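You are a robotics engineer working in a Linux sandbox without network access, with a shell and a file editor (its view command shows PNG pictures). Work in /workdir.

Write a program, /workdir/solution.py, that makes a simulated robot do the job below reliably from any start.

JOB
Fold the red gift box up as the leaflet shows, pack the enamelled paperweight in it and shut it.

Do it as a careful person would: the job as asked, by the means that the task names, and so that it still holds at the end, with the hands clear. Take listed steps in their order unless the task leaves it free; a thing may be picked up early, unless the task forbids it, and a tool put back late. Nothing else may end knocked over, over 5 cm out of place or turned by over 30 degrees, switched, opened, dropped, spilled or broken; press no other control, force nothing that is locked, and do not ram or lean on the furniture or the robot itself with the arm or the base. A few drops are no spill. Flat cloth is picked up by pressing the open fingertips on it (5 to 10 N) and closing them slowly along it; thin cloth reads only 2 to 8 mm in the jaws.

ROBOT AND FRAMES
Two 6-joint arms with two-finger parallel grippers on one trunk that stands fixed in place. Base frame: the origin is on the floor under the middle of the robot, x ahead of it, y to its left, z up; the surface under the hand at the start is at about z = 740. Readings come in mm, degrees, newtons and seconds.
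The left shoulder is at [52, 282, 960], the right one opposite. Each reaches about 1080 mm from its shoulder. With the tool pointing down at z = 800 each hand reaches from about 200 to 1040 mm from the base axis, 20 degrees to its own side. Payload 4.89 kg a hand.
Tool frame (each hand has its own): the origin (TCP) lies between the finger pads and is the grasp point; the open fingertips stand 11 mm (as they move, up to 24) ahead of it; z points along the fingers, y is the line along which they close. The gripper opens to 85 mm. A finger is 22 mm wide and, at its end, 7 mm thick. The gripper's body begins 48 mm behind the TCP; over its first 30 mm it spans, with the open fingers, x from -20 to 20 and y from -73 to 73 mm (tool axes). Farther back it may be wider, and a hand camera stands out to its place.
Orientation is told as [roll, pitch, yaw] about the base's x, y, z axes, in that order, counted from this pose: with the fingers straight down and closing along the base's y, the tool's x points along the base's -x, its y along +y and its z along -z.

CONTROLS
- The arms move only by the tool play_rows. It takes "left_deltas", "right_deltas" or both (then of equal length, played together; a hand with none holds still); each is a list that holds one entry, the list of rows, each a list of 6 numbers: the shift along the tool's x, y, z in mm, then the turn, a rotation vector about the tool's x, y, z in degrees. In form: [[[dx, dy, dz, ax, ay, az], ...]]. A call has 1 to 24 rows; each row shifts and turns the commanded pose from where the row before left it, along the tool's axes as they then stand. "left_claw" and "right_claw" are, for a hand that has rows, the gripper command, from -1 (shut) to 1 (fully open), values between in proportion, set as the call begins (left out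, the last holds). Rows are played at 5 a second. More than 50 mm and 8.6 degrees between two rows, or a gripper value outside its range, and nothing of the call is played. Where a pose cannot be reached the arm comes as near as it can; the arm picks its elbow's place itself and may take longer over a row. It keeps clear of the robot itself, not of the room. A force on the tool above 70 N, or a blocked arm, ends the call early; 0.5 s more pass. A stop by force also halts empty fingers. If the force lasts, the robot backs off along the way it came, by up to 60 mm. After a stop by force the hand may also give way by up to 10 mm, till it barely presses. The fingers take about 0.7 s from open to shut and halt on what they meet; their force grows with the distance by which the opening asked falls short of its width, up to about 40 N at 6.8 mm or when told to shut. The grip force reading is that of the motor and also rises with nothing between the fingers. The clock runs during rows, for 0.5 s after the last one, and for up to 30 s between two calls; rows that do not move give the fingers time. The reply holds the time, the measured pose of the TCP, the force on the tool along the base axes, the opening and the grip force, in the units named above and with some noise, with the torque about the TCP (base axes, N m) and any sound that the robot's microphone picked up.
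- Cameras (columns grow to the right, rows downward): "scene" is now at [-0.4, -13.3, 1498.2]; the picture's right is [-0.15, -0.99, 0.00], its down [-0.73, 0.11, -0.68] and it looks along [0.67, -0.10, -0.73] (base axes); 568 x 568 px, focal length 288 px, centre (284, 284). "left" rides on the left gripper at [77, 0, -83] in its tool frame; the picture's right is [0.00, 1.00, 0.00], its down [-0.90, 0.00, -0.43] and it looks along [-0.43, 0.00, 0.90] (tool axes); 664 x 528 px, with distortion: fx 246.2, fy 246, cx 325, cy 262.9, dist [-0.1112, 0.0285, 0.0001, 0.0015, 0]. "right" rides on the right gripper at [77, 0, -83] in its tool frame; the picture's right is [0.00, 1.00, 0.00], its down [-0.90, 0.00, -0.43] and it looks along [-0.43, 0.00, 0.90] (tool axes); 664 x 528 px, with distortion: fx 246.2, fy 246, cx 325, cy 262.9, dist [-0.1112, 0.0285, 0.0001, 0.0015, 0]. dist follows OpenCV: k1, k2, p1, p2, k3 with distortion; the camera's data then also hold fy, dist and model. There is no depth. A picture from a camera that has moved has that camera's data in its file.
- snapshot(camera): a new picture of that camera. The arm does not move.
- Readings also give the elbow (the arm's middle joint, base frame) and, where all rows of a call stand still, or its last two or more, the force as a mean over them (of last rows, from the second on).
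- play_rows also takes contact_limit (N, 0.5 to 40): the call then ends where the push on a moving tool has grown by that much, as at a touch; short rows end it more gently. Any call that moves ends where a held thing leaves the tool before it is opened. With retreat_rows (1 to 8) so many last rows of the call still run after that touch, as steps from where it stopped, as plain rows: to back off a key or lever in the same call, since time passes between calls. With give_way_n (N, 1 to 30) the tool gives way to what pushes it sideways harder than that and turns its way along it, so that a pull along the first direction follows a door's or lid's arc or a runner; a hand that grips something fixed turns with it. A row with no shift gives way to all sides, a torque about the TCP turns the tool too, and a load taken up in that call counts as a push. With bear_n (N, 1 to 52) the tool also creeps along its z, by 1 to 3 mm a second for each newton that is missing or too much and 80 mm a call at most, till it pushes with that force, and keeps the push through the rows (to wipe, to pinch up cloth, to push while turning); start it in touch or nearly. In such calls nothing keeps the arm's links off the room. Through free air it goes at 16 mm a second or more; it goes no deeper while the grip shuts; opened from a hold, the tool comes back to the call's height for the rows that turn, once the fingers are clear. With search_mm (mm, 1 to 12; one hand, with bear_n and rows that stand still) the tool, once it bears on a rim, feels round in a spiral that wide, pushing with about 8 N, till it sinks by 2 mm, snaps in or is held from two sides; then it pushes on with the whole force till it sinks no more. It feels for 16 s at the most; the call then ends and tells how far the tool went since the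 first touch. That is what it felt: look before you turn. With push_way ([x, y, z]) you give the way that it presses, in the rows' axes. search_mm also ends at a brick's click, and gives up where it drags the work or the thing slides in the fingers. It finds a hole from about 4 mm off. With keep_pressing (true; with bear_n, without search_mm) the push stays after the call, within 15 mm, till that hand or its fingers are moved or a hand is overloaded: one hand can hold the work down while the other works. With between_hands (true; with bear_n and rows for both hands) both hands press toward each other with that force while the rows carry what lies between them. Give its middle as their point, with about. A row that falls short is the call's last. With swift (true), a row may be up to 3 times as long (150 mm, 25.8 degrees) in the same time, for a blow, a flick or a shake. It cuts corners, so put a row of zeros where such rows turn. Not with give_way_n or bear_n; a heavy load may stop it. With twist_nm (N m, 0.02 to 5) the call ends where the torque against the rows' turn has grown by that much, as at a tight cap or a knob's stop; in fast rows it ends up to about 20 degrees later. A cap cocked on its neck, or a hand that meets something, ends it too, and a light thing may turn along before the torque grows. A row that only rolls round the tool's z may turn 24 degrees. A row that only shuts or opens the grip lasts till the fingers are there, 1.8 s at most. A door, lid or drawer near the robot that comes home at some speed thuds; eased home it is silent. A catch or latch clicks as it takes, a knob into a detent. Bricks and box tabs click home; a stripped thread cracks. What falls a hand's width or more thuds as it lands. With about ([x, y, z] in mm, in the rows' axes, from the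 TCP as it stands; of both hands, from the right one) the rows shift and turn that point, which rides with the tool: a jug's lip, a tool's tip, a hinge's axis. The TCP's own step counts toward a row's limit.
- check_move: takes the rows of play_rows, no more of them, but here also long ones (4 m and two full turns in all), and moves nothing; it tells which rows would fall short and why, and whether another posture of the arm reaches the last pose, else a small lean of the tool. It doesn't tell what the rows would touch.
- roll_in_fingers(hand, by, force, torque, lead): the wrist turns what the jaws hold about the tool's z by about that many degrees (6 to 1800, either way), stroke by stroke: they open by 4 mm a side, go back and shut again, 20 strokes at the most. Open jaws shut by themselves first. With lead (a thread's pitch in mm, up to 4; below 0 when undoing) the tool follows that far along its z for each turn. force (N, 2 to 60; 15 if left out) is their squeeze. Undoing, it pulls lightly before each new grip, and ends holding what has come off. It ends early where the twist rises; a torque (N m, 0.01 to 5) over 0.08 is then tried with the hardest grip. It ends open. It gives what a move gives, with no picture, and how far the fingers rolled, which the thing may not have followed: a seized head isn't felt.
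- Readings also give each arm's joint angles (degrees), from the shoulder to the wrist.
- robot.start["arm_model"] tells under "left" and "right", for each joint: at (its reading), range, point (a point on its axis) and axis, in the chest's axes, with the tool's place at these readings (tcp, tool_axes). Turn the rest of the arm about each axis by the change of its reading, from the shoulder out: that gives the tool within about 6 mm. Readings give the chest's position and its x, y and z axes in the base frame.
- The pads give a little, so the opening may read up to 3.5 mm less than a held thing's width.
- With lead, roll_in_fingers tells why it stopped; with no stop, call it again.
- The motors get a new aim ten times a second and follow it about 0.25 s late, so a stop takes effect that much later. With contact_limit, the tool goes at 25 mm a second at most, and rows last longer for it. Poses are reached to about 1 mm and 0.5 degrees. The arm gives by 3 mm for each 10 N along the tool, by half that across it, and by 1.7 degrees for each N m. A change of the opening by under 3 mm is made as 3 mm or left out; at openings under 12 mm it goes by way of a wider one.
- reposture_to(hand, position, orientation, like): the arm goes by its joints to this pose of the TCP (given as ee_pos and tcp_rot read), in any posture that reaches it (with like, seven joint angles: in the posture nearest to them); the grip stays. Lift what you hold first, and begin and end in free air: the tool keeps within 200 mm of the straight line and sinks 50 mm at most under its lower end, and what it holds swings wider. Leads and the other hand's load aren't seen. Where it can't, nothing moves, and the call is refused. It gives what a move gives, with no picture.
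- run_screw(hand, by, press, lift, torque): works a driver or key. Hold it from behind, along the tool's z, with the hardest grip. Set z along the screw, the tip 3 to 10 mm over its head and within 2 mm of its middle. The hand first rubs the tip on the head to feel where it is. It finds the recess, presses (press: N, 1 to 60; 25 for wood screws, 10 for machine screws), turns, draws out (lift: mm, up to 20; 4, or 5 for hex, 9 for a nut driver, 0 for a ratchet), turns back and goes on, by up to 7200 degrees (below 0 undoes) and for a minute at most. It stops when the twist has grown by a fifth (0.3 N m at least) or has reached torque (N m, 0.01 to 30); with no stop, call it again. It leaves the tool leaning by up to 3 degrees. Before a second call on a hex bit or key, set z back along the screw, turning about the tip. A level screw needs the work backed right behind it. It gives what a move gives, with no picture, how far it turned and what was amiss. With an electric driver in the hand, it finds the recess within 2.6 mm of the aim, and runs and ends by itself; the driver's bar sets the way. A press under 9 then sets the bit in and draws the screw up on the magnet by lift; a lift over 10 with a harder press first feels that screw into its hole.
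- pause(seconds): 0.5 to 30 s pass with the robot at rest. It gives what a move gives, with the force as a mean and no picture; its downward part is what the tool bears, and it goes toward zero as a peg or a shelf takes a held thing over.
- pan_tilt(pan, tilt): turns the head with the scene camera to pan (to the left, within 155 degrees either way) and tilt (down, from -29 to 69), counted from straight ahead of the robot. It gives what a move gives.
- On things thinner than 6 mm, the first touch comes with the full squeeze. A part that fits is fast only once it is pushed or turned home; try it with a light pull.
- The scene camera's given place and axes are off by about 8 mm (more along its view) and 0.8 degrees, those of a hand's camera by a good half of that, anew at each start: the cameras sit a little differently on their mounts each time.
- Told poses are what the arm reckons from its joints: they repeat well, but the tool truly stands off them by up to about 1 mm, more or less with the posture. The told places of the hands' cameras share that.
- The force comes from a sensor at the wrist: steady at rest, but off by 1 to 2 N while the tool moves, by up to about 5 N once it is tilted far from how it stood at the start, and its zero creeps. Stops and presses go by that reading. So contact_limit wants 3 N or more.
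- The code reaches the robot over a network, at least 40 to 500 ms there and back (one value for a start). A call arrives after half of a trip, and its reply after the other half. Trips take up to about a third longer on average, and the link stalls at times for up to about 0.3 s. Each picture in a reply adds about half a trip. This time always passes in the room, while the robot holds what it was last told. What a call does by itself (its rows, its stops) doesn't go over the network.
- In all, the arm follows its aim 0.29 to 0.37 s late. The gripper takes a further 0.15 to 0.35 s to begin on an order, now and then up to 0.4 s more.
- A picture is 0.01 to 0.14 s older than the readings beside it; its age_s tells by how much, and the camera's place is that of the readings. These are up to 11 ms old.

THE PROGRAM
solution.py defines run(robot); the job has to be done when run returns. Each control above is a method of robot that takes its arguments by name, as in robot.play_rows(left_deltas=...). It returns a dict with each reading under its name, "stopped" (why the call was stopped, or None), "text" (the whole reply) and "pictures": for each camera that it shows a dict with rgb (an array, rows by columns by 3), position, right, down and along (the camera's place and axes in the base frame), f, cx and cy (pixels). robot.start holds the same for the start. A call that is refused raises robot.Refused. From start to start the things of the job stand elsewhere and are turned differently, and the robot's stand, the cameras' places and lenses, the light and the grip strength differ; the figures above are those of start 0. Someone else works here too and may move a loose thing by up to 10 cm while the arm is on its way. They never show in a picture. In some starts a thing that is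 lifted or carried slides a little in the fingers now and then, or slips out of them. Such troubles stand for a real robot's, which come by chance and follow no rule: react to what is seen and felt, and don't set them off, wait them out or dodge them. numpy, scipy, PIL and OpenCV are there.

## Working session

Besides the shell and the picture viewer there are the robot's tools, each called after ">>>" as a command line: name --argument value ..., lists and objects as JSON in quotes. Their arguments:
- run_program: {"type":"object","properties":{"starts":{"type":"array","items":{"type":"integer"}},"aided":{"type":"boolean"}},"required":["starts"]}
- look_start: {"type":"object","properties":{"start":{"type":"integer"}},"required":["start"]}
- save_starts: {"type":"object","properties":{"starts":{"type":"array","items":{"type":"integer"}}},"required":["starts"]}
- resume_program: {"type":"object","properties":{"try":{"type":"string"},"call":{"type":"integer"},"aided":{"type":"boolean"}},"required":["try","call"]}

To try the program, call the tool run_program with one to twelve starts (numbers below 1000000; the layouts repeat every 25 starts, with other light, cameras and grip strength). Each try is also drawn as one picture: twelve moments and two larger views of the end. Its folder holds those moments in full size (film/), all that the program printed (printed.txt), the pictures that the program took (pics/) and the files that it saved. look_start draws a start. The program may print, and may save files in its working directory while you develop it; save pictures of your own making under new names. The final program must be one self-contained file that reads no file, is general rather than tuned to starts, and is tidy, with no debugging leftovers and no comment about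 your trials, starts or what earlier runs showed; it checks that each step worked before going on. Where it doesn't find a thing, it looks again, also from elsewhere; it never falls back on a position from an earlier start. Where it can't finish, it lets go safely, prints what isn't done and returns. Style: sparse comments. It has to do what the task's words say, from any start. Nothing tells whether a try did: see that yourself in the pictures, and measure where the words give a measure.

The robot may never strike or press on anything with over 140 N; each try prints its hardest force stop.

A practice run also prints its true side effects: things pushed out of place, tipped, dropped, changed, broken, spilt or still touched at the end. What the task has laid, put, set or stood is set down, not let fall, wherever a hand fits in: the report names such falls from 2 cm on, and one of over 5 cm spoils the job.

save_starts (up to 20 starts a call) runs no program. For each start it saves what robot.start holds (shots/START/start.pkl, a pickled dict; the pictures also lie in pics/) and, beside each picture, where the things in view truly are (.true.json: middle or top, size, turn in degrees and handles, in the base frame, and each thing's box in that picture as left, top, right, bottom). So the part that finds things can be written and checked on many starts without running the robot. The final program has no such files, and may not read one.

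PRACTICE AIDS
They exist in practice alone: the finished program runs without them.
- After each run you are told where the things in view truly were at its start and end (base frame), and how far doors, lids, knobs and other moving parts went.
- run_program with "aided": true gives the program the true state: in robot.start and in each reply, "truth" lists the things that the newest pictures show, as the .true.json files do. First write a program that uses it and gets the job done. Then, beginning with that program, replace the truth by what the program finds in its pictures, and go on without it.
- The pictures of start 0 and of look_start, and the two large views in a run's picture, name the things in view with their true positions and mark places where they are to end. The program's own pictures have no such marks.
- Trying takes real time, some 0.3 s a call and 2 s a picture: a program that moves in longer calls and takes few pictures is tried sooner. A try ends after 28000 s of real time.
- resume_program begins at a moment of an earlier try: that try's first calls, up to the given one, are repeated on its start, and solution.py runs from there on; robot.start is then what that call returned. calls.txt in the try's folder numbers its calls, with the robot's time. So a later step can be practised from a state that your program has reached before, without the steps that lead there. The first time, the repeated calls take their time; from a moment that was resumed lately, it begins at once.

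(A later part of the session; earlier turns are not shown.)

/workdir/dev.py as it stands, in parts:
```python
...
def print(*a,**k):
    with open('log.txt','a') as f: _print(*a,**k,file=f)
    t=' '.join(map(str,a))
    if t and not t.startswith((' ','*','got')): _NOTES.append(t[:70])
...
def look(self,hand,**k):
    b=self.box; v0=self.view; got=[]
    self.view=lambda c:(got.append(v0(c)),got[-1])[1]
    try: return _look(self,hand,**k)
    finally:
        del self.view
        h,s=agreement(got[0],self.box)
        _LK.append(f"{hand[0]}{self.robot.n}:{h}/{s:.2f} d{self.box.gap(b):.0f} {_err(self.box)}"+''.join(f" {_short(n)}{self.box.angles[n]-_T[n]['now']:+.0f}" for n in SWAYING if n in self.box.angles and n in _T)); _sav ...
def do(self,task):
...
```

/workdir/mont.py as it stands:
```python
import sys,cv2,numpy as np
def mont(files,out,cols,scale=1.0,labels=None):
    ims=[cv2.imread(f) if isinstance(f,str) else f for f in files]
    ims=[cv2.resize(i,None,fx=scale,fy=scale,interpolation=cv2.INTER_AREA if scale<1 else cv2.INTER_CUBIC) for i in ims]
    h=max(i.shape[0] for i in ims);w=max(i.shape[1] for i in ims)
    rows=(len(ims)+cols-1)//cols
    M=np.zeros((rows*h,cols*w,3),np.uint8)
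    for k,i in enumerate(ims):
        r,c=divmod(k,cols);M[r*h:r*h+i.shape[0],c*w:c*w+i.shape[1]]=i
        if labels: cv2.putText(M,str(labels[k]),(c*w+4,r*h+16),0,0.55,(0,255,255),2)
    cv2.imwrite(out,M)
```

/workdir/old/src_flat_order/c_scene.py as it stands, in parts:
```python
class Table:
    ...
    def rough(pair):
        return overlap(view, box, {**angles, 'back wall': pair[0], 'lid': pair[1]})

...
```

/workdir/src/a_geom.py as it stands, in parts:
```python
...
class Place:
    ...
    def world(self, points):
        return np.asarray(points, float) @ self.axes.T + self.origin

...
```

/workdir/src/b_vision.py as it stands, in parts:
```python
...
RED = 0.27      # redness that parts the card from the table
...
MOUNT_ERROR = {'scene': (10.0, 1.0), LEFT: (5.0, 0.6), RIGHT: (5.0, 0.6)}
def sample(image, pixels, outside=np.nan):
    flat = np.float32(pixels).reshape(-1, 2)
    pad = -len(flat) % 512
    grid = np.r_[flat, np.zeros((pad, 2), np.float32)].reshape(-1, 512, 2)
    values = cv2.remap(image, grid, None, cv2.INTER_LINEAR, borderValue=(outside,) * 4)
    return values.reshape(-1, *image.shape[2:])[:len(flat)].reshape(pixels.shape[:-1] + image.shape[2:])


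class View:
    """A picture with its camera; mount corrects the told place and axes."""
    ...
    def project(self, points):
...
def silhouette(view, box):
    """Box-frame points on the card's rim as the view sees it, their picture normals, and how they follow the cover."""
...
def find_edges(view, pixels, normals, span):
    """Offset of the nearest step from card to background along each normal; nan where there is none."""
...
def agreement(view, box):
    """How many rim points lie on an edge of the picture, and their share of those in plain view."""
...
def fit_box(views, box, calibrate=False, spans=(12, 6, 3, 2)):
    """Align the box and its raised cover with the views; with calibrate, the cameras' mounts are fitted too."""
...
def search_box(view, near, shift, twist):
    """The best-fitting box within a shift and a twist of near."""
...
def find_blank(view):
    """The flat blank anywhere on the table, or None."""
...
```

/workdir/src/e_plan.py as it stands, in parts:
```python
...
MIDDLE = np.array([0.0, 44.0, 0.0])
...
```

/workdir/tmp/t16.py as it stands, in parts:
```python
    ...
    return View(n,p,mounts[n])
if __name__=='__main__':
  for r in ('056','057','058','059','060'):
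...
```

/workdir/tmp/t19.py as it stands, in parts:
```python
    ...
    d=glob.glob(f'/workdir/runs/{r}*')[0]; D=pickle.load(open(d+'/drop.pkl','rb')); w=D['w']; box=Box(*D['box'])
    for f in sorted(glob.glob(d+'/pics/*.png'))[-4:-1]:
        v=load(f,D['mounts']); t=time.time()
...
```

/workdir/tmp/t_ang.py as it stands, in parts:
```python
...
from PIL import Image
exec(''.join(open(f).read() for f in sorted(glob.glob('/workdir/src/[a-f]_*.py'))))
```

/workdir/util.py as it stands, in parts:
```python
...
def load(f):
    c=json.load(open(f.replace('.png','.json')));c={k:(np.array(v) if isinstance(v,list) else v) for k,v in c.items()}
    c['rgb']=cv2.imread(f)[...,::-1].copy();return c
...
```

View /workdir/runs/091_start112/film.png

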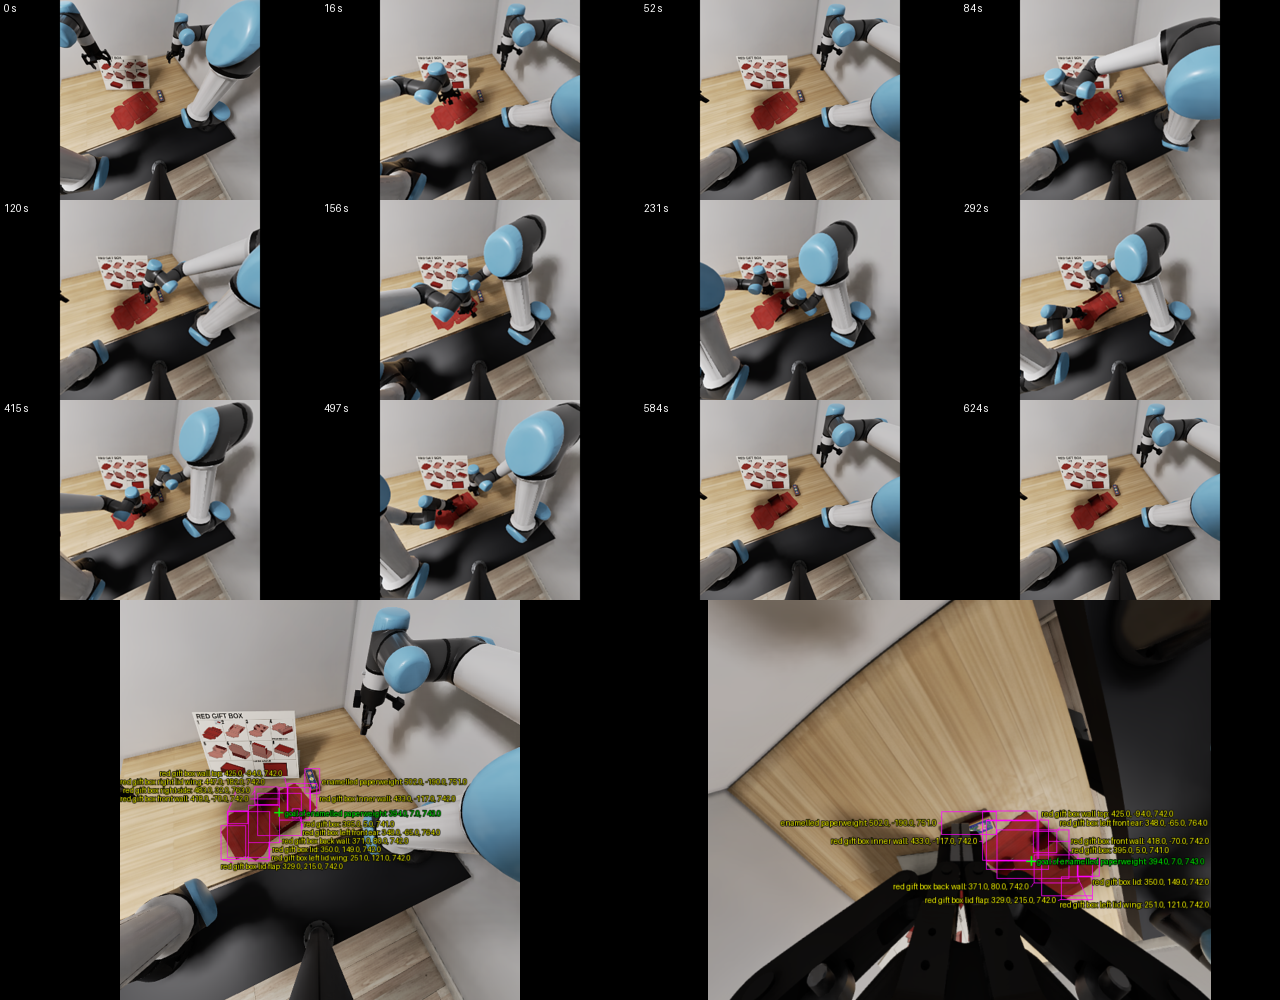

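```bash
cd /workdir && ls runs/091_start112/pics | grep png | tr '\n' ' '; sed -n 1,272p src/f_job.py
```

```text
000_left.png 000_right.png 000_scene.png 006_scene.png 007_scene.png 010_left.png 014_left.png 016_left.png 020_left.png 026_right.png 029_right.png 032_right.png 035_right.png 039_scene.png 040_scene.png 043_left.png 047_left.png 049_left.png 053_left.png 059_right.png 062_right.png 065_right.png 068_right.png 072_scene.png 073_scene.png 076_left.png 080_left.png 082_left.png 086_left.png 092_right.png 095_right.png 098_right.png 101_right.png 107_right.png 117_left.png 138_left.png 147_right.png 156_left.png 175_left.png 184_left.png 192_right.png 202_right.png 205_right.png 214_right.png 223_right.png 231_left.png 240_left.png 249_left.png 252_left.png 261_left.png 269_left.png 277_left.png 284_right.png 297_scene.png 300_left.png 303_left.png 311_right.png 324_scene.png 327_left.png 330_left.png 338_right.png 351_scene.png 354_left.png 357_left.png 365_right.png 378_scene.png 381_left.png 384_left.png 392_right.png 

# ---------------------------------------------------------------- the job

ROLL = ('front wall', 'wall top', 'inner wall')


class Job:
    def __init__(self, robot):
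        self.robot, self.arms = robot, Arms(robot)
        self.mounts = {name: np.zeros(6) for name in MOUNT_ERROR}
        self.box = self.table = self.pin = None
        self.done, self.tried = [], []
        self.height, self.margin, self.dropped = HOVER, 2, False

    def agenda(self):
        sides = ['side-', 'side+'] if not self.box or abs(wrap(self.box.yaw)) < 90 else ['side+', 'side-']
        return [task for task in ['find'] + sides + AFTER_SIDES if task not in self.done]

    def do(self, task):
        kind = task.rstrip('+-')
        if kind == 'find':
            self.find()
        else:
            self.make_room()
            {'side': self.fold_side, 'front ear': self.fold_ear, 'back ear': self.fold_ear, 'front wall': self.roll_front,
             'back wall': self.raise_back, 'wing': self.fold_wing, 'flap': self.fold_flap,
             'pack': self.pack, 'shut': self.shut}[kind](task)
        self.done.append(task)

    # ---- looking

    def view(self, camera):
        return View(camera, self.robot.snapshot(camera=camera)['pictures'][camera], self.mounts[camera])

    def outlooks(self):
        """Views of the table, each from somewhere else."""
        self.park()
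        yield self.view('scene')
        pan, tilt = self.robot.start['head pan, tilt']
        for aside in (25, -25):
            self.robot.pan_tilt(pan=pan + aside, tilt=tilt)
            view = self.view('scene')
            self.robot.pan_tilt(pan=pan, tilt=tilt)
            yield view
        for hand, k in SIGN.items():
            self.arms.settle(hand, np.array([600, 100 * k, TABLE + 320, 180, -10, 0]), opening=85)
            view = self.view(hand)
            self.park()
            yield view

    def locate(self, view, guess, shift=128, twist=40):
        """The box in a view, sought ever farther from a guess; None if too little of it shows."""
        def fits(box):
            hits, share = agreement(view, box)
            return hits >= 28 and share > 0.75

        def trials():
            yield [fit_box([view], guess, spans=spans) for spans in ((5, 3, 2), (12, 6, 3, 2), (16, 12, 8, 5, 3, 2))]
            searched = search_box(view, guess, shift, twist)
            yield [searched]
            sides = [side for side in ('side+', 'side-') if side in guess.angles]
            yield [fit_box([view], box.bent({side: angle}), spans=(5, 3, 2))
                   for box in (guess, searched) for side in sides for angle in (70, 76, 82, 88, 94)]

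        for boxes in trials():
            if any(map(fits, boxes)):
                return best_fit(view, filter(fits, boxes))
        return None

    def look(self, hand, tolerance=20):
        """Correct the box's place with a hand's camera; while it is pinned, a poor view may pass."""
        view = self.view(hand)
        seen = self.locate(view, self.box)
        if seen:
            expected, self.box = self.box, seen
            if seen.gap(expected) > tolerance:
                raise Trouble('the box has moved')
        elif self.pin is None:
            raise Trouble('the box is not seen where it should be')
        return view

    def survey(self):
        """Find the box again, first from afar and then from above."""
        for view in self.outlooks():
            rough = self.locate(view, self.box) or self.locate(view, self.box, 200, 180) or self.box
            scene = view if view.name == 'scene' else self.view('scene')
            hand = LEFT if rough.origin[1] > 0 else RIGHT
            self.arms.settle(hand, within_reach(hand, np.r_[rough.world(MIDDLE) + [-50, 0, 210], 180, 0, 0]), opening=85)
            above = self.view(hand)
            seen = list(filter(None, (self.locate(above, guess) for guess in (rough, self.box))))
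            if seen:
                self.box = best_fit(above, seen)
                if self.agenda()[0] not in ('pack', 'shut'):
                    self.table = Table(scene, self.box)
                return
            self.park()
        raise Trouble('the box is not to be seen')

    def find(self):
        """Find the blank, and use its known outline to calibrate all three cameras."""
        for mount in self.mounts.values():
            mount[:] = 0
        self.box = next(filter(None, (find_blank(view) for view in self.outlooks())), None)
        if not self.box:
            raise Trouble('the blank is not to be seen')
        scene, views = self.view('scene'), []
        rough = fit_box([scene], self.box)
        for hand, k in SIGN.items():
            for offset in [(-20, 90 * k, 130, *leaning(90 * k, 20)), (-10, 0, 140, 180, 0, 0),
                           (-50, -70 * k, 160, -90 * k, 0, 0), (-90, 20 * k, 180, 180, -15, 0)]:
                self.arms.settle(hand, within_reach(hand, np.r_[self.box.world(MIDDLE), 0, 0, 0] + offset), opening=85)
                views.append(self.view(hand))
                self.box = search_box(views[-1], self.box, 64, 5)
            self.park()
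        scene.mount[:3] = scene.axes @ (self.box.world(MIDDLE) - rough.world(MIDDLE))
        self.box = fit_box(views + [scene], self.box, calibrate=True, spans=(16, 10, 6, 3, 2))
        if min(agreement(view, self.box)[1] for view in views + [scene]) < 0.85:
            raise Trouble('the views of the blank disagree')
        self.table = Table(scene, self.box)

    # ---- getting about

    def lift_clear(self, hand):
        arms, self.pin = self.arms, None
        if 1.5 < arms.width(hand) < 8:
            arms.grip(hand, 30)
        pose = arms.aim[hand]
        if arms.width(hand) > 8 and np.linalg.norm(pose[4:]) > 20 and pose[2] < TABLE + self.height - 10:
            arms.move(hand, within_reach(hand, pose - np.r_[50 * tool_axes(pose)[:, 2], 0, 0, 0]))
        arms.rise(hand, self.height)

    def let_go(self):
        for hand in sorted(SIGN, key=lambda hand: -self.arms.measured(hand)[2]):
            self.lift_clear(hand)

    def retire(self, hand, aside=ASIDE, height=290):
        self.lift_clear(hand)
        spot = within_reach(hand, np.array([430, aside * SIGN[hand], TABLE + height, 180 - 60 * SIGN[hand], 0, 0]))
        if np.linalg.norm(self.arms.aim[hand][:3] - spot[:3]) > 20:
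            clear = within_reach(hand, self.arms.aim[hand] + [0, 0, 20, 0, 0, 0])
            self.arms.settle(hand, clear, at_height(spot, max(clear[2] - TABLE, height)), spot)

    def park(self):
        """Both hands out of the scene camera's way; one that the other blocks goes second."""
        hands = sorted(SIGN, key=lambda hand: SIGN[hand] * self.arms.aim[hand][1])
        with suppress(OutOfReach):
            self.let_go()
            self.retire(hands[0])
        for hand in hands[::-1]:
            self.retire(hand)

    def step_aside(self, hand, *places, gap=290):
        """Take a hand out of the other's way, to its own side of the box and of these places."""
        k = SIGN[hand]
        aside = gap + max(k * place.world(MIDDLE)[1] for place in (self.box, *places))
        if k * self.arms.aim[hand][1] > aside - 20:
            self.lift_clear(hand)
        elif hand == RIGHT and aside > ASIDE:
            self.retire(hand)
        else:
            self.retire(hand, aside, self.height + 20)

    def hover(self, hand, spot, opening=0):
        self.arms.rise(hand, self.height)
        if self.pin is None:
            self.step_aside(OTHER[hand])
        self.arms.settle(hand, at_height(self.box.pose(*spot), self.height), opening=opening)
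        return self.look(hand)

    def hold(self, hand, spot, force):
        """Pin the card with shut fingertips; the push stays while the other hand works."""
        self.hover(hand, spot)
        pose = self.box.pose(*spot)
        self.arms.descend(hand, pose + [0, 0, 16, 0, 0, 0])
        before = self.arms.force(hand)
        self.arms.move(hand, pose + [0, 0, 9, 0, 0, 0], step=4)
        self.arms.bear(hand, force, keep_pressing=True)
        strain = (self.arms.force(hand) - before)[:2]
        self.arms.bear(hand, force, self.arms.aim[hand] + np.r_[0.25 * strain, 0, 0, 0, 0], keep_pressing=True)
        if (self.arms.force(hand) - before)[2] < force / 2 or abs(self.arms.measured(hand)[2] - pose[2] - 6) > 7:
            raise Trouble('the holding hand found no firm card')

    def pinch(self, hand, pose, what):
        if self.arms.settle(hand, pose, step=10, contact_limit=6):
            raise Trouble(f'the fingers landed on the {what}')
        self.arms.grip(hand, 0)
        if not 1.5 < self.arms.width(hand) < 8:
            self.arms.grip(hand, 30)
            raise Trouble(f'the fingers missed the {what}')

    def take_station(self, task, force=40, opening=0):
        """Set one hand to hold the box and the other over its work; returns the station and the worker's view."""
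        def merit(way):
            spare = leeway(self.table, way, self.box.origin[None, :2], self.box.yaw)[0]
            return spare > 0, -self.tried.count((task, way.worker)), spare

        station = max(stations(task, self.box.yaw), key=merit)
        self.tried.append((task, station.worker))
        if station.hold is None:
            self.let_go()
            self.step_aside(OTHER[station.worker], gap=450)
        elif self.pin is None or not np.allclose(self.pin, station.hold, atol=3):
            self.let_go()
            self.hold(OTHER[station.worker], station.hold, force)
            self.pin = station.hold
        return station, self.hover(station.worker, station.spots[0], opening)

    # ---- moving the box to where both hands reach it

    def make_room(self):
        tasks = self.agenda()
        count = 2 if tasks[0] == 'pack' and not self.dropped else 1
        urgent, later = tasks[:count], tasks[count:]

        def spare(place):
            return min(best_leeway(self.table, task, place.origin[None, :2], place.yaw)[0] for task in urgent)

        for _ in range(5):
            if spare(self.box) >= self.margin:
                return
            ends = [end for end in ENDS if 'side' + end in self.done]
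            if ends:
                goal = choose_place(self.table, self.box, urgent, later, range(-20, 21, 5), self.margin)
            else:
                goal = choose_place(self.table, self.box, urgent, [], [self.box.yaw], self.margin)
            if spare(goal) < spare(self.box) + 5:
                break
            self.let_go()
            if ends:
                self.carry(goal, ends)
            else:
                self.slide(goal)
        if spare(self.box) < -15:
            raise Trouble('there is no room to work')

    def slide(self, goal):
        """Draw the flat blank toward a place with a fingertip; it follows only part of the way."""
        shift = self.box.local(goal.origin)
        way = shift / np.linalg.norm(shift)
        start = MIDDLE + 25 * way
        finish = start + min(np.linalg.norm(shift) / 0.6, 90) * way
        hand, tool = max(((hand, leaning(180 - 50 * k - self.box.yaw, lean)) for hand, k in SIGN.items() for lean in (0, 25)),
                         key=lambda option: min(reach(option[0], self.box.pose(*p, *option[1])) for p in (start, finish)))
        self.hold(hand, (*start, *tool), 12)
        self.arms.bear(hand, 12, self.arms.aim[hand] + np.r_[self.box.axes @ (finish - start), 0, 0, 0], step=8)
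        self.arms.rise(hand, self.height)
        self.box = self.box.moved(self.box.child(*0.6 * (finish - start)[:2], 0))
        self.look(hand, tolerance=np.inf)

    def carry(self, goal, ends):
        hand, grip, way = plan_carry(self.table, self.box, goal, ends, 28 if 'pack' in self.done else 14)
        self.step_aside(OTHER[hand], *way, gap=330)
        self.hover(hand, grip, opening=30)
        self.arms.descend(hand, self.box.pose(*grip))
        self.arms.grip(hand, 0)
        if not 1.5 < self.arms.width(hand) < 8:
            self.arms.grip(hand, 30)
            raise Trouble('the fingers missed the side wall')
        try:
            blocked = self.arms.move(hand, *(place.pose(*grip) + [0, 0, 1.5, 0, 0, 0] for place in [self.box] + way),
                                     step=15, carrying=True, contact_limit=12)
        finally:
            x, y, _, azimuth, _, _ = self.arms.measured(hand)
            self.box = self.box.moved(Place(x, y, azimuth - grip[3], TABLE).child(-grip[0], 0, 0))
            self.arms.grip(hand, 30)
        if blocked:
            raise Trouble('the box met something')
        self.arms.rise(hand, self.height)
        self.look(hand, tolerance=60)

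    # ---- folding
```

```bash
cd /workdir && python3 - <<'E'
from mont import mont
d='runs/091_start112/pics/'
n=['000_scene','007_scene','040_scene','073_scene','297_scene','378_scene','026_right','059_right','092_right','284_right','311_right','392_right']
import cv2
ims=[]
for x in n:
    i=cv2.imread(d+x+'.png'); i=i[20:548] if 'scene' in x else i[:,48:616]
    ims.append(i)
mont(ims,'tmp/a.png',6,0.56,n)
E
cat src/c_scene.py
```

```text
class Table:
    """Where the table top is and what stands on it, from a scene picture."""

    STEP = 4.0
    XS, YS = np.arange(100, 1250, STEP), np.arange(-700, 700, STEP)

    def __init__(self, view, box):
        top = view.from_above(self.XS, self.YS) + 8
        grid = np.stack(np.meshgrid(self.XS, self.YS, indexing='ij'), -1)
        middle = box.world([0, 44, 0])[:2]
        red = np.uint8((top[..., 0] - top[..., 1]) / (top[..., 0] + top[..., 1] + 4) > RED)
        _, blobs = cv2.connectedComponents(cv2.morphologyEx(red, cv2.MORPH_CLOSE, np.ones((3, 3), np.uint8)))
        own = blobs[(np.linalg.norm(grid - middle, axis=-1) < 60) & (red > 0)]
        card = cv2.dilate(np.uint8(np.isin(blobs, own)), np.ones((5, 5), np.uint8)) > 0
        brightness = np.log(top[..., 1])
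        self.inward, self.edge = self.front_edge(np.where(card, np.nan, brightness), middle)

        tint = cv2.GaussianBlur(np.log(top[..., 2]) - brightness, (0, 0), 1.0)
        depth, along = self.support(grid), (grid - middle) @ (self.inward[::-1] * [-1, 1])
        strip = ~card & (depth > 15) & (depth < 300) & (np.abs(along) < 450)
        terms = np.clip(along / 450, -1, 1)[..., None] ** np.arange(3)
        wood = strip
        for _ in range(4):
            excess = tint - terms @ np.linalg.lstsq(terms[wood], tint[wood], rcond=None)[0]
            wood = strip & (np.abs(excess) < 0.06)
        things = np.uint8((excess > 0.11) & ~card & (depth > 20))
        things = cv2.morphologyEx(things, cv2.MORPH_OPEN, np.ones((3, 3), np.uint8))
        things = cv2.morphologyEx(things, cv2.MORPH_CLOSE, np.ones((9, 9), np.uint8))
        things[self.XS < BEAM] = 1
        self.room = self.STEP * (cv2.distanceTransform(1 - things, cv2.DIST_L2, 5)
                                 - cv2.distanceTransform(things, cv2.DIST_L2, 5))

    def pixels(self, points):
        return (points[..., 1::-1] - [self.YS[0], self.XS[0]]) / self.STEP

    def front_edge(self, brightness, middle):
        """The first long, straight step in brightness between the box and the robot."""
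        depths, along = np.arange(10, 450, 2.0), np.arange(-400, 401, 8.0)
        bearings = np.arange(-60, 60.1, 0.5)
        steps = []
        for bearing in bearings:
            c, s = cs(bearing)
            lines = middle + depths[:, None, None] * [-c, -s] + along[:, None] * [-s, c]
            values = sample(brightness, self.pixels(lines))
            steps.append(np.abs(np.nan_to_num(np.clip(values[:-4] - values[4:], -0.3, 0.3)).mean(1)))
        steps = np.array(steps)
        first = (steps.max(0)[:-10] > 0.65 * steps.max()).argmax()
        near = steps[:, first:first + 10] * 0.98 ** np.arange(10)
        k, d = np.unravel_index(near.argmax(), near.shape)
        inward = np.array(cs(bearings[k]))
        return inward, middle @ inward - depths[first + d + 2]

    def support(self, points):
        """How far points lie behind the table's front edge."""
        return points[..., :2] @ self.inward - self.edge

    def clearance(self, points):
        return sample(self.room, self.pixels(points), 0)


def find_weight(view, table, near, shift, tumbled=False):
    """The paperweight within a shift of near, told by its blue top or, if it may have tumbled, by its wood."""
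    light = np.log(view.rgb + 12)
    blueness = np.clip(2 * light[..., 2] - light[..., 0] - light[..., 1], -0.8, None)
    # The robot's joint caps are blue too, but much paler.
    blueness[cv2.blur(np.float32((blueness > 0.3) & (view.rgb[..., 1] > 80)), (5, 5)) > 0.9] = -0.8
    brownness = np.clip(1.1 - 12 * np.abs(view.redness - 0.26) - 2 * (view.rgb[..., 1] < 25), -0.8, None, dtype=np.float32)

    def best(lie, centre, shift, step, twists):
        likeness, (width, height) = np.minimum(blueness if lie == 'upright' else brownness, 0.6), Weight.FACES[lie]
        reach = np.arange(-shift - 90, shift + 91, step)
        grid = np.stack(np.meshgrid(reach, reach, [height], indexing='ij'), -1)[:, :, 0]
        found = []
        for twist in twists:
            place = centre.child(0, 0, twist)
            top = np.nan_to_num(sample(likeness, view.project(place.world(grid))), nan=-0.5)

            def patch(length, width, x=0, y=0):
                mean = cv2.blur(top, (2 * round(width / step / 2) + 1, 2 * round(length / step / 2) + 1))
                return np.roll(mean, (round(x / step), round(y / step)), (0, 1))
            around = [patch(120, 8, y=k * (width / 2 + 7)) for k in (-1, 1)] + [patch(8, width - 4, x=d) for d in (-68, 68)]
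            scores = patch(120, width - 4) - (np.max(around, 0) + np.mean(around, 0)) / 2
            scores[(np.abs(grid[..., :2]).max(-1) > shift) | (table.support(place.world(grid)) < 0)] = -9
            found.append((scores.max(), place.child(*grid.reshape(-1, 3)[scores.argmax(), :2], 0)))
        return max(found, key=lambda item: item[0])

    def credible(score, place, lie):
        if lie != 'upright':
            return score > 0.6
        top = np.pad(grid_of(np.arange(-58, 59, 2.0), np.arange(-15, 16, 2.0)), ((0, 0), (0, 1))) + [0, 0, 22]
        middling, bluest = np.percentile(sample(blueness, view.project(place.world(top)), 0), [50, 90])
        return score > 0.22 and (view.name == 'scene' or bluest > max(middling + 0.3, 0.2))

    lies = Weight.FACES if tumbled else ['upright']
    found = [(*best(lie, best(lie, near, shift, 4.0, range(0, 180, 6))[1], 8, 1.0, range(-6, 7)), lie) for lie in lies]
    found = [item for item in found if credible(*item)]
    if not found:
        return None
    _, place, lie = max(found, key=lambda item: item[0] * (1.5 if item[2] == 'upright' else 1))
    return Weight(*place.origin[:2], near.yaw + wrap(2 * (place.yaw - near.yaw)) / 2, near.origin[2], lie)


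def read_angle(view, box, name):
    """The angle at which a panel's cut edge shows as a pale line on the card or as its rim; 0 if it does not show."""
    card = np.clip((view.redness - 0.15) / 0.25, 0, 1)
    # A wing's edge runs out from its hinge, so its direction tells more than its place.
    shifts = np.arange(-5, 5.1, 0.5) if 'wing' in name else [0]

    def plainness(angle, start, end):
        points = box.world(on_panel(fold_frames({**box.angles, name: angle})[name], np.linspace(start, end, 24)))
        pixels = view.project(points)
        way = pixels[-1] - pixels[0]
        width = max(2.5, 3.5 * view.focal[0] / np.linalg.norm(points[12] - view.position))
        offsets = np.add.outer([0, width, -width], shifts)
        probes = pixels + offsets[..., None, None] * way[::-1] * [1, -1] / np.linalg.norm(way)
        line, *flanks = sample(view.redness, probes, 0).mean(-1)
        rim, *around = sample(card, probes, 0).mean(-1)
        return np.max(4 * np.maximum(np.min(flanks, 0) - line, 0) + (np.mean(around, 0) - rim) * ('ear' not in name))

    beside = ~card_mask(view, box, [other for other, panel in PANELS.items() if name not in (other, panel[0])])
    candidates, edge = np.arange(0, 126, 1.5), CUT_EDGES[name]
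    masks = [card_mask(view, box.bent({name: angle}), [name]) for angle in candidates]
    area = max(mask.sum() for mask in masks) + 1
    scores = [sum(plainness(angle, *ends) for ends in zip(edge, edge[1:])) + view.evidence[mask & beside].sum() / area
              for angle, mask in zip(candidates, masks)]
    scores = np.convolve(scores, np.ones(3) / 3, 'same')
    return candidates[scores.argmax()] if scores.max() > 0.1 else 0.0
```

View /workdir/tmp/a.png

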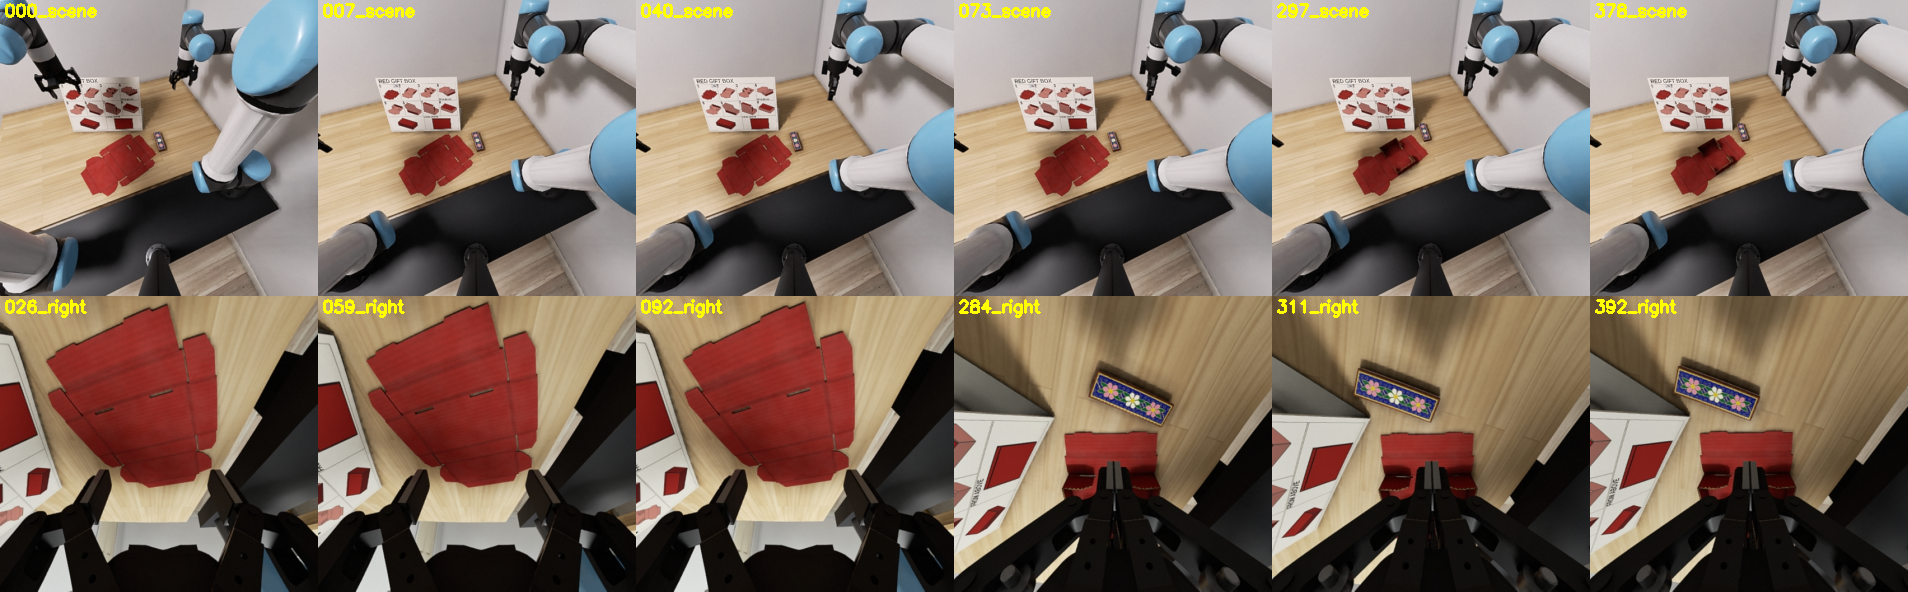

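```bash
cd /workdir && cat src/e_plan.py; sed -n 515,553p src/f_job.py
```

```text
# ---------------------------------------------------------------- planning

Station = namedtuple('Station', 'worker hold spots')
AFTER_SIDES = ['front ear+', 'front ear-', 'back ear+', 'back ear-', 'front wall',
               'back wall', 'wing+', 'wing-', 'flap', 'pack', 'shut']
RAISED = {'back wall': 45, 'lid': 0}
MIDDLE = np.array([0.0, 44.0, 0.0])
MOST_YAW = 28


def tipped(end, angle, out=0):
    """Grip on a side wall while the tray is tipped up about its back crease."""
    y, z = turn([-angle, 0, 0])[1:, 1:] @ [-51.5 - 0.7 * out, 15.5 + 0.7 * out]
    return 91.5 * end, 56.5 + y, 1.5 + z + min(angle / 20, 1), 90, 0, angle - 45


def on_wing(name, angles, angle, y):
    s = ENDS[name[-1]]
    return astride(name, {**angles, name: angle}, 111 * s, y, tilt=s * min(angle / 3, 25))


def stations(task, yaw):
    """Ways to do a task: who works, where the other hand holds, and the worker's outermost poses."""
    kind, s = task.rstrip('+-'), ENDS.get(task[-1], 0)
    if kind == 'side':
        outward, ways = 90 - 90 * s, []
        for worker, k in SIGN.items():
            askew = k * wrap(yaw + outward - 180)
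            if -92 < askew < 20:
                hold, azimuth = (-25 * s, 0, 0, *leaning(k * (0.35 * askew - 58) - yaw, 26)), outward
            elif abs(askew) > 180 - MOST_YAW:
                hold, azimuth = (-35 * s, 0, 0, *leaning(outward - 135 * k, 31)), outward + 180
            else:
                continue
            ways.append(Station(worker, hold, [(152 * s, 0, 0, azimuth), (70 * s, 0, 12, azimuth)]))
        return ways
    if abs(wrap(yaw)) > MOST_YAW:
        return []
    if kind in ('front ear', 'back ear'):
        worker, k = (RIGHT, -1) if kind == 'front ear' else (LEFT, 1)
        spots = [(142 * s, 66 * k, 7, 180), (122 * s, 98 * k, 7, 180), (65 * s, 3 * k, 7, 180)]
        return [Station(worker, (0, -125 * k, 0, *leaning(-90 * k, 28)), spots + [(118 * s, 0, 25, 180)] * (k > 0))]
    if kind == 'back wall':
        return [Station(worker, None, [(0, -20, 0, 90), (120 * end, 0, 0, 90), tipped(end, 0), tipped(end, 97)])
                for worker in SIGN for end in (1, -1)]
    in_tray = (0, 10, 0, *leaning(-90, 35))
    if kind == 'wing':
        spots = [astride('lid', RAISED, 135 * s, y) for y in (230, 170)]
        return [Station(LEFT, in_tray, spots + [on_wing(task, RAISED, angle, 170) for angle in (35, 60, 128)])]
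    return [{
        'front wall': Station(RIGHT, (0, 28, 0, *leaning(90, 28)), [(0, -165, 0, -90), (0, -33, 49, -90)]),
        'flap': Station(LEFT, in_tray, [astride('flap', RAISED, 0, 270), astride('flap', {'back wall': 32, 'flap': 103}, 0, 220)]),
        'pack': Station(RIGHT, None, [(0, 0, 6, 180), (0, -140, 6, 180)]),
        'shut': Station(LEFT, (0, -58, 40, *leaning(-90, 30)), [(0, 230, 105, 180, 0, 35), (0, 30, 30, 180, 0, 35)]),
    }[kind]]


def leeway(table, station, origins, yaw):
    """Millimetres to spare in reach, room and support for a station, with the box at each origin."""
    place, shifts = Place(0, 0, yaw, TABLE), np.pad(origins, ((0, 0), (0, 4)))
    spare = []
    for hand, spot in [(station.worker, spot) for spot in station.spots] + [(OTHER[station.worker], station.hold)]:
        if spot is not None:
            pose = place.pose(*spot)
            spare += [reach(hand, pose + shifts), reach(hand, at_height(pose, HOVER) + shifts)]
            spare += [table.clearance(pose + shifts) - 22, wrist(pose + shifts)[:, 1] - WALL]
            if spot is station.hold:
                spare.append(table.support(pose + shifts) - 42)
    return np.min(spare + [table.support(origins) - 70], 0)


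def best_leeway(table, task, origins, yaw):
    return np.max([leeway(table, way, origins, yaw) for way in stations(task, yaw)]
                  + [np.full(len(origins), -500.0)], 0)


def footprint(angles):
    """Points round and within the patch of table that the box covers."""
    frames = fold_frames(angles)
    points = np.vstack([on_panel(frames[name], rim) for name, (rim, _) in RIMS.items()])[:, :2]
    rim = along_outline(cv2.convexHull(np.float32(points))[:, 0], 25.0)[0]
    return np.pad(np.vstack([rim, 0.6 * rim[::2], 0.2 * rim[::4]]), ((0, 0), (0, 1)))


def room_for(table, outline, origins, yaw):
    return table.clearance(origins[:, None] + Place(0, 0, yaw, 0).world(outline)[:, :2]).min(1)


def choose_place(table, box, urgent, later, yaws, margin):
    """The place that best suits the urgent tasks and, after them, the later ones."""
    origins, outline = grid_of(np.arange(320, 880, 8.0), np.arange(-180, 380, 10.0)), footprint(box.angles)
    found = []
    for yaw in yaws:
        spare = [best_leeway(table, task, origins, yaw) for task in urgent + later]
        first = np.min(spare[:len(urgent)] + [room_for(table, outline, origins, yaw) - 7 + margin], 0)
        scores = (2 * np.minimum(first, margin + 8) + np.minimum(np.min(spare + [first], 0), margin + 28)
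                  - 0.02 * np.linalg.norm(origins - box.origin[:2], axis=1) - 0.3 * abs(yaw))
        found.append((scores.max(), Place(*origins[scores.argmax()], yaw, TABLE)))
    return max(found, key=lambda item: item[0])[1]


def plan_carry(table, box, goal, ends, height):
    """Hand, grip and way for taking the box by a raised side: shift, turn about its middle, shift."""
    twist = wrap(goal.yaw - box.yaw)
    vias, outline = grid_of(np.arange(300, 900, 12.0), np.arange(-174, 400, 14.0)), footprint(box.angles)
    first, last = box.world(MIDDLE)[:2], goal.world(MIDDLE)[:2]
    legs = ([(first + (vias - first) * t, box.yaw) for t in np.arange(1, 7) / 6]
            + [(vias, box.yaw + t) for t in np.linspace(0, twist, int(abs(twist) / 8) + 2)[1:]]
            + [(vias + (last - vias) * t, box.yaw + twist) for t in np.arange(1, 7) / 6])
    legs = [(middles - Place(0, 0, yaw, 0).world(MIDDLE)[:2], middles, yaw) for middles, yaw in legs]
    cost = 0.3 * (np.linalg.norm(vias - first, axis=1) + np.linalg.norm(vias - last, axis=1))
    for origins, middles, yaw in legs:
        cost += np.maximum(20 - room_for(table, outline, origins, yaw), 0) ** 2
        cost += np.maximum(55 - table.support(middles), 0) ** 2
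    found = []
    for hand in SIGN:
        for end in ends:
            x = ENDS[end] * (91.5 + (height + 14) / np.tan(np.radians(box.angles['side' + end])))
            grip = (x, 0, height, 90 if twist < 0 else 270)
            total = cost.copy()
            for origins, _, yaw in legs + [(box.origin[None, :2], None, box.yaw)]:
                poses = Place(0, 0, yaw, TABLE).pose(*grip) + np.pad(origins, ((0, 0), (0, 4)))
                total += 20 * np.maximum(10 - reach(hand, poses), 0) ** 2 + np.maximum(50 - table.clearance(poses), 0) ** 2
            way = [Place(*origins[total.argmin()], yaw, TABLE) for origins, _, yaw in legs]
            found.append((total.min() - 0.01 * reach(hand, box.pose(*grip)), hand, grip, way))
    return min(found, key=lambda item: item[0])[1:]


def choose_grip(weight, goal):
    """Hand, grip on the paperweight and its way round at the goal; a far one is taken with the tool leaning back."""
    found = []
    for lean in (0, 12, 24, 32, 40):
        for hand in SIGN:
            for azimuth in (0, 180):
                grip = (0, 0, 4 + 11 * cs(lean)[1], azimuth, -lean * cs(azimuth)[0], 0)
                for flip in (0, 180):
                    poses = np.array([unwound(hand, at_height(place.pose(*grip), z))
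                                      for place in (weight, goal.child(0, 0, flip)) for z in (4, HOVER)])
                    score = (5 * min(reach(hand, poses).min(), 5) - lean - 20 * (hand == LEFT)
                             - 0.02 * (abs(poses[0, 3] - poses[2, 3]) + abs(poses[2, 3] - 180)))
                    found.append((score, hand, grip, flip))
    return max(found, key=lambda item: item[0])[1:]

        self.box.loose.add(name)
        if bend < 45:
            arms.settle(hand, on_flap(bend, 260), opening=50)
            self.pinch(hand, on_flap(bend), name)
            arms.move(hand, *map(on_flap, np.linspace(bend, 103, 16)), rest=1)
            arms.pause(5)
            arms.move(hand, *map(on_flap, np.linspace(103, 55, 8)), rest=1)
            arms.grip(hand, 30)
            arms.move(hand, on_flap(55, 270))
        self.box.angles[name] = 57
        if read_angle(self.see_cover(hand), self.box, name) < 35:
            raise Trouble('the flap sprang back')
        self.box.loose.discard(name)

    # ---- packing

    def floor_at(self, place):
        """Height of what lies under a place: the bottom of the box or the table."""
        return TABLE + CARD * (np.abs(self.box.local(place.origin)[:2]) < [91, 54]).all()

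    def seek_weight(self):
        """Look in and before the box, then everywhere; what the scene camera shows is checked from above."""
        view = self.hover(RIGHT, (0, -40, 0, 180), opening=75)
        weight = find_weight(view, self.table, self.box.child(0, -90, 0), 140, self.dropped)
        if weight:
            return weight
        for view in self.outlooks():
            weight = find_weight(view, self.table, Place(650, 0, 0, TABLE), 520)
            if weight and view.name == 'scene':
                x, y, _ = weight.origin
                hand, above = LEFT if y > 50 else RIGHT, np.array([x - 50, np.clip(y, -ASIDE, ASIDE), TABLE + 300, 180, 0, 0])
                self.arms.settle(hand, within_reach(hand, above), opening=75)
                weight = find_weight(self.view(hand), self.table, weight, 150)
            if weight:
                return weight
            self.park()
        raise Trouble('the paperweight is not to be seen')
```

```bash
cd /workdir && cat util.py | head -50; grep -n "class View" -A48 src/b_vision.py; grep -n "def agreement" -B2 -A22 src/b_vision.py; grep -n "def descend" -A22 src/d_arms.py; grep -n "^class .*Trouble\|^class OutOf" -A3 src/*.py
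```

```text
import json,cv2,numpy as np
def load(f):
    c=json.load(open(f.replace('.png','.json')));c={k:(np.array(v) if isinstance(v,list) else v) for k,v in c.items()}
    c['rgb']=cv2.imread(f)[...,::-1].copy();return c
def proj(c,P):
    d=P-c['position'];z=d@c['along'];x=d@c['right']/z;y=d@c['down']/z
    if 'dist' in c:
        k1,k2,p1,p2,k3=c['dist'];r=x*x+y*y;g=1+k1*r+k2*r*r+k3*r**3
        x,y=x*g+2*p1*x*y+p2*(r+2*x*x),y*g+p1*(r+2*y*y)+2*p2*x*y
    return np.stack([c['f']*x+c['cx'],c.get('fy',c['f'])*y+c['cy']],-1)
def rect(c,o,yaw,z,xr,yr,s):
    X,Y=np.meshgrid(np.arange(xr[0],xr[1],1/s),np.arange(yr[1],yr[0],-1/s));a=np.radians(yaw)
    P=np.stack([o[0]+X*np.cos(a)-Y*np.sin(a),o[1]+X*np.sin(a)+Y*np.cos(a),X*0+z],-1)
    uv=proj(c,P).astype(np.float32)
    return cv2.remap(c['rgb'],uv[...,0],uv[...,1],cv2.INTER_CUBIC)
18:class View:
19-    """A picture with its camera; mount corrects the told place and axes."""
20-
21-    def __init__(self, name, picture, mount):
22-        self.name, self.mount = name, mount
23-        self.rgb = cv2.GaussianBlur(np.float32(picture['rgb']), (0, 0), 0.6)
24-        self.position = np.array(picture['position'], float)
25-        self.axes = np.array([picture[k] for k in ('right', 'down', 'along')], float)
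26-        self.focal = np.array([picture['f'], picture.get('fy', picture['f'])])
27-        self.centre = np.array([picture['cx'], picture['cy']])
28-        self.dist = picture.get('dist', np.zeros(5))
29-        red, green, blue = np.moveaxis(self.rgb, -1, 0)
30-        self.redness = (red - green) / (red + green + 20)
31-        shaded_wood = (green > 25) & (green - blue > 0.1 * (green + blue + 20))
32-        self.clear = np.float32((self.redness < RED) & ((green > 55) | shaded_wood))
33-        # 1 on card, -1 on what is plainly not card, 0 on dark things such as the grippers
34-        self.evidence = np.float32(self.redness > RED) - self.clear
35-
36-    def project(self, points):
37-        d = ((points - self.position) @ self.axes.T - self.mount[:3]) @ turn(self.mount[3:])
38-        depth = np.maximum(d[..., 2], 10.0)
39-        x, y = np.clip(d[..., 0] / depth, -3, 3), np.clip(d[..., 1] / depth, -3, 3)
40-        k1, k2, p1, p2, k3 = self.dist
41-        r = x * x + y * y
42-        gain = 1 + r * (k1 + r * (k2 + r * k3))
43-        return np.stack([x * gain + 2 * p1 * x * y + p2 * (r + 2 * x * x),
44-                         y * gain + 2 * p2 * x * y + p1 * (r + 2 * y * y)], -1) * self.focal + self.centre
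45-
46-    def from_above(self, xs, ys, height=0.0):
47-        """The picture as it lies in a level plane; rows follow xs and columns ys."""
48-        grid = np.stack(np.meshgrid(xs, ys, [TABLE + height], indexing='ij'), -1)[:, :, 0]
49-        return sample(self.rgb, self.project(grid), 0)
50-
51-
52-def silhouette(view, box):
53-    """Box-frame points on the card's rim as the view sees it, their picture normals, and how they follow the cover."""
54-    frames = fold_frames(box.angles)
55-    swayed = [fold_frames({**box.angles, hinge: box.angles.get(hinge, 0) + 1}) for hinge in SWAYING]
56-    eye = box.local(view.position)
57-    cover = np.zeros(view.redness.shape, np.uint8)
58-    parts = []
59-    for name, (rim, out) in RIMS.items():
60-        axes, middles = frames[name][0], on_panel(frames[name], rim)
61-        ray = eye - middles.mean(0)
62-        facing, scale = ray @ axes[:, 2] / np.linalg.norm(ray), view.focal[0] / np.linalg.norm(ray)
63-        spots = middles + axes[:, 2] * np.sign(facing) * CARD / 2
64-        pixels = view.project(box.world(spots))
65-        cv2.fillPoly(cover, [np.int32(np.round(pixels))], 1)
66-        if name in CUT_EDGES and abs(facing) < 0.12:
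93-
94-
95:def agreement(view, box):
96-    """How many rim points lie on an edge of the picture, and their share of those in plain view."""
97-    points, normals, _ = silhouette(view, box)
98-    pixels = view.project(box.world(points))
99-    hits = np.abs(find_edges(view, pixels, normals, 2.5)) < 2.5
100-    misses = (sample(view.clear, pixels - 3 * normals, 0) > 0.5) | (sample(view.redness, pixels + 4 * normals) > RED)
101-    return hits.sum(), hits.sum() / max((hits | misses).sum(), 1)
102-
103-
104-def best_fit(view, boxes):
105-    return max(boxes, key=lambda box: np.prod(agreement(view, box)))
106-
107-
108-def fit_box(views, box, calibrate=False, spans=(12, 6, 3, 2)):
109-    """Align the box and its raised cover with the views; with calibrate, the cameras' mounts are fitted too."""
110-    mounts = {view.name: view.mount for view in views} if calibrate else {}
111-    start = np.r_[box.origin[:2], box.yaw, [box.angles.get(hinge, 0) for hinge in SWAYING], np.zeros(6 * len(mounts))]
112-    spread = np.concatenate([[30, 30, 10], [4 if hinge in box.angles else 1e-3 for hinge in SWAYING]]
113-                            + [np.repeat(MOUNT_ERROR[name], 3) for name in mounts])
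114-    values = np.concatenate([start[:5], *mounts.values()])
115-
116-    def placed(v):
117-        for k, mount in enumerate(mounts.values()):
167:    def descend(self, hand, pose, careful_from=60):
168-        """Down to a pose that should be in free air, feeling the way over the last stretch."""
169-        self.move(hand, at_height(pose, max(careful_from, pose[2] - TABLE)))
170-        if self.settle(hand, pose, step=10, contact_limit=6):
171-            raise Trouble(f'the {hand} hand met something on its way down')
172-
173-    def bear(self, hand, force, *poses, **options):
174-        down = (tool_axes(self.aim[hand]).T @ [0, 0, -1]).tolist()
175-        self.move(hand, *poses, rest=3, bear_n=force, push_way=down, **options)
src/a_geom.py:23:class Trouble(Exception):
src/a_geom.py-24-    """A step did not go as it should."""
src/a_geom.py-25-
src/a_geom.py-26-
src/a_geom.py:27:class OutOfReach(Trouble):
src/a_geom.py-28-    """An arm fell short of a pose."""
src/a_geom.py-29-
src/a_geom.py-30-
```

```bash
cd /workdir && cat > tmp/replay_find.py <<'E'
import sys,glob,os; sys.path.insert(0,'.')
from util import load
exec(''.join(open(f).read() for f in sorted(glob.glob('src/[a-f]_*.py'))))
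np.set_printoptions(precision=1,suppress=True,linewidth=200)
def replay(d,k=0):
    fs=sorted(glob.glob(d+'/pics/*.png'))[3:]
    fs=fs[10*k:10*k+10]
    mounts={n:np.zeros(6) for n in MOUNT_ERROR}
    V=[View(f.split('_')[-1][:-4],load(f),mounts[f.split('_')[-1][:-4]]) for f in fs]
    box=find_blank(V[0]); scene=V[1]; rough=fit_box([scene],box)
    for v in V[2:]: box=search_box(v,box,64,5)
    scene.mount[:3]=scene.axes@(box.world(MIDDLE)-rough.world(MIDDLE))
    box=fit_box(V[2:]+[scene],box,calibrate=True,spans=(16,10,6,3,2))
    return V,box,mounts,fs
if __name__=='__main__':
    for k in range(3):
        V,box,mounts,fs=replay('runs/091_start112',k)
        print(box.origin.round(1),round(box.yaw,2),[f"{h}/{s:.2f}" for h,s in (agreement(v,box) for v in V[1:])],mounts)
E
python3 tmp/replay_find.py
```

```text
[392.   4. 740.] 16.6 ['229/1.00', '229/0.98', '235/0.99', '223/1.00', '233/0.99', '196/0.83', '228/0.98', '217/0.97', '240/0.98'] {'scene': array([  2.1,   1.8, -18.7,   0.1,   0.6,   0.6]), 'left': array([  0.5,  -2.2, -10.3,   0.2,  -0.2,   0.6]), 'right': array([-2. , -0.9, -1.4, -0.1, -0.6,  0.7])}
[392.1   4.1 740. ] 16.62 ['229/1.00', '228/0.98', '234/0.99', '223/0.99', '235/0.99', '191/0.82', '230/1.00', '218/0.97', '242/0.99'] {'scene': array([  2.3,   1.7, -18.6,   0.1,   0.6,   0.6]), 'left': array([  0.2,  -2.2, -10.3,   0.2,  -0.1,   0.6]), 'right': array([-1.6, -1.3, -1.3, -0.2, -0.6,  0.7])}
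[392.1   4.  740. ] 16.57 ['229/1.00', '229/0.97', '235/0.99', '224/1.00', '235/0.99', '191/0.85', '224/0.99', '218/0.98', '240/0.98'] {'scene': array([  2.1,   1.9, -18.7,   0.1,   0.6,   0.6]), 'left': array([  0.4,  -2.4, -10.3,   0.2,  -0.2,   0.6]), 'right': array([-1.5, -1.2, -1.3, -0.2, -0.7,  0.7])}
```

```bash
cd /workdir && cat > tmp/x.py <<'E'
exec(open('tmp/replay_find.py').read().split("if __name__")[0])
V,box,mounts,fs=replay('runs/091_start112',1)
v=V[6]; print(fs[6])
points,normals,_=silhouette(v,box); px=v.project(box.world(points))
e=find_edges(v,px,normals,2.5); hits=np.abs(e)<2.5
m1=sample(v.clear,px-3*normals,0)>0.5; m2=sample(v.redness,px+4*normals)>RED
im=cv2.resize(cv2.imread(fs[6]),None,fx=2,fy=2,interpolation=cv2.INTER_CUBIC)
for p,h,a,b in zip(px,hits,m1,m2):
    cv2.circle(im,tuple(np.int32(2*p+.5)),2,(0,255,0) if h else (255,0,0) if a else (0,255,255) if b else (128,128,128),-1)
cv2.imwrite('tmp/a.png',im[:800,200:1200])
E
python3 tmp/x.py
```

```text
runs/091_start112/pics/059_right.png
```

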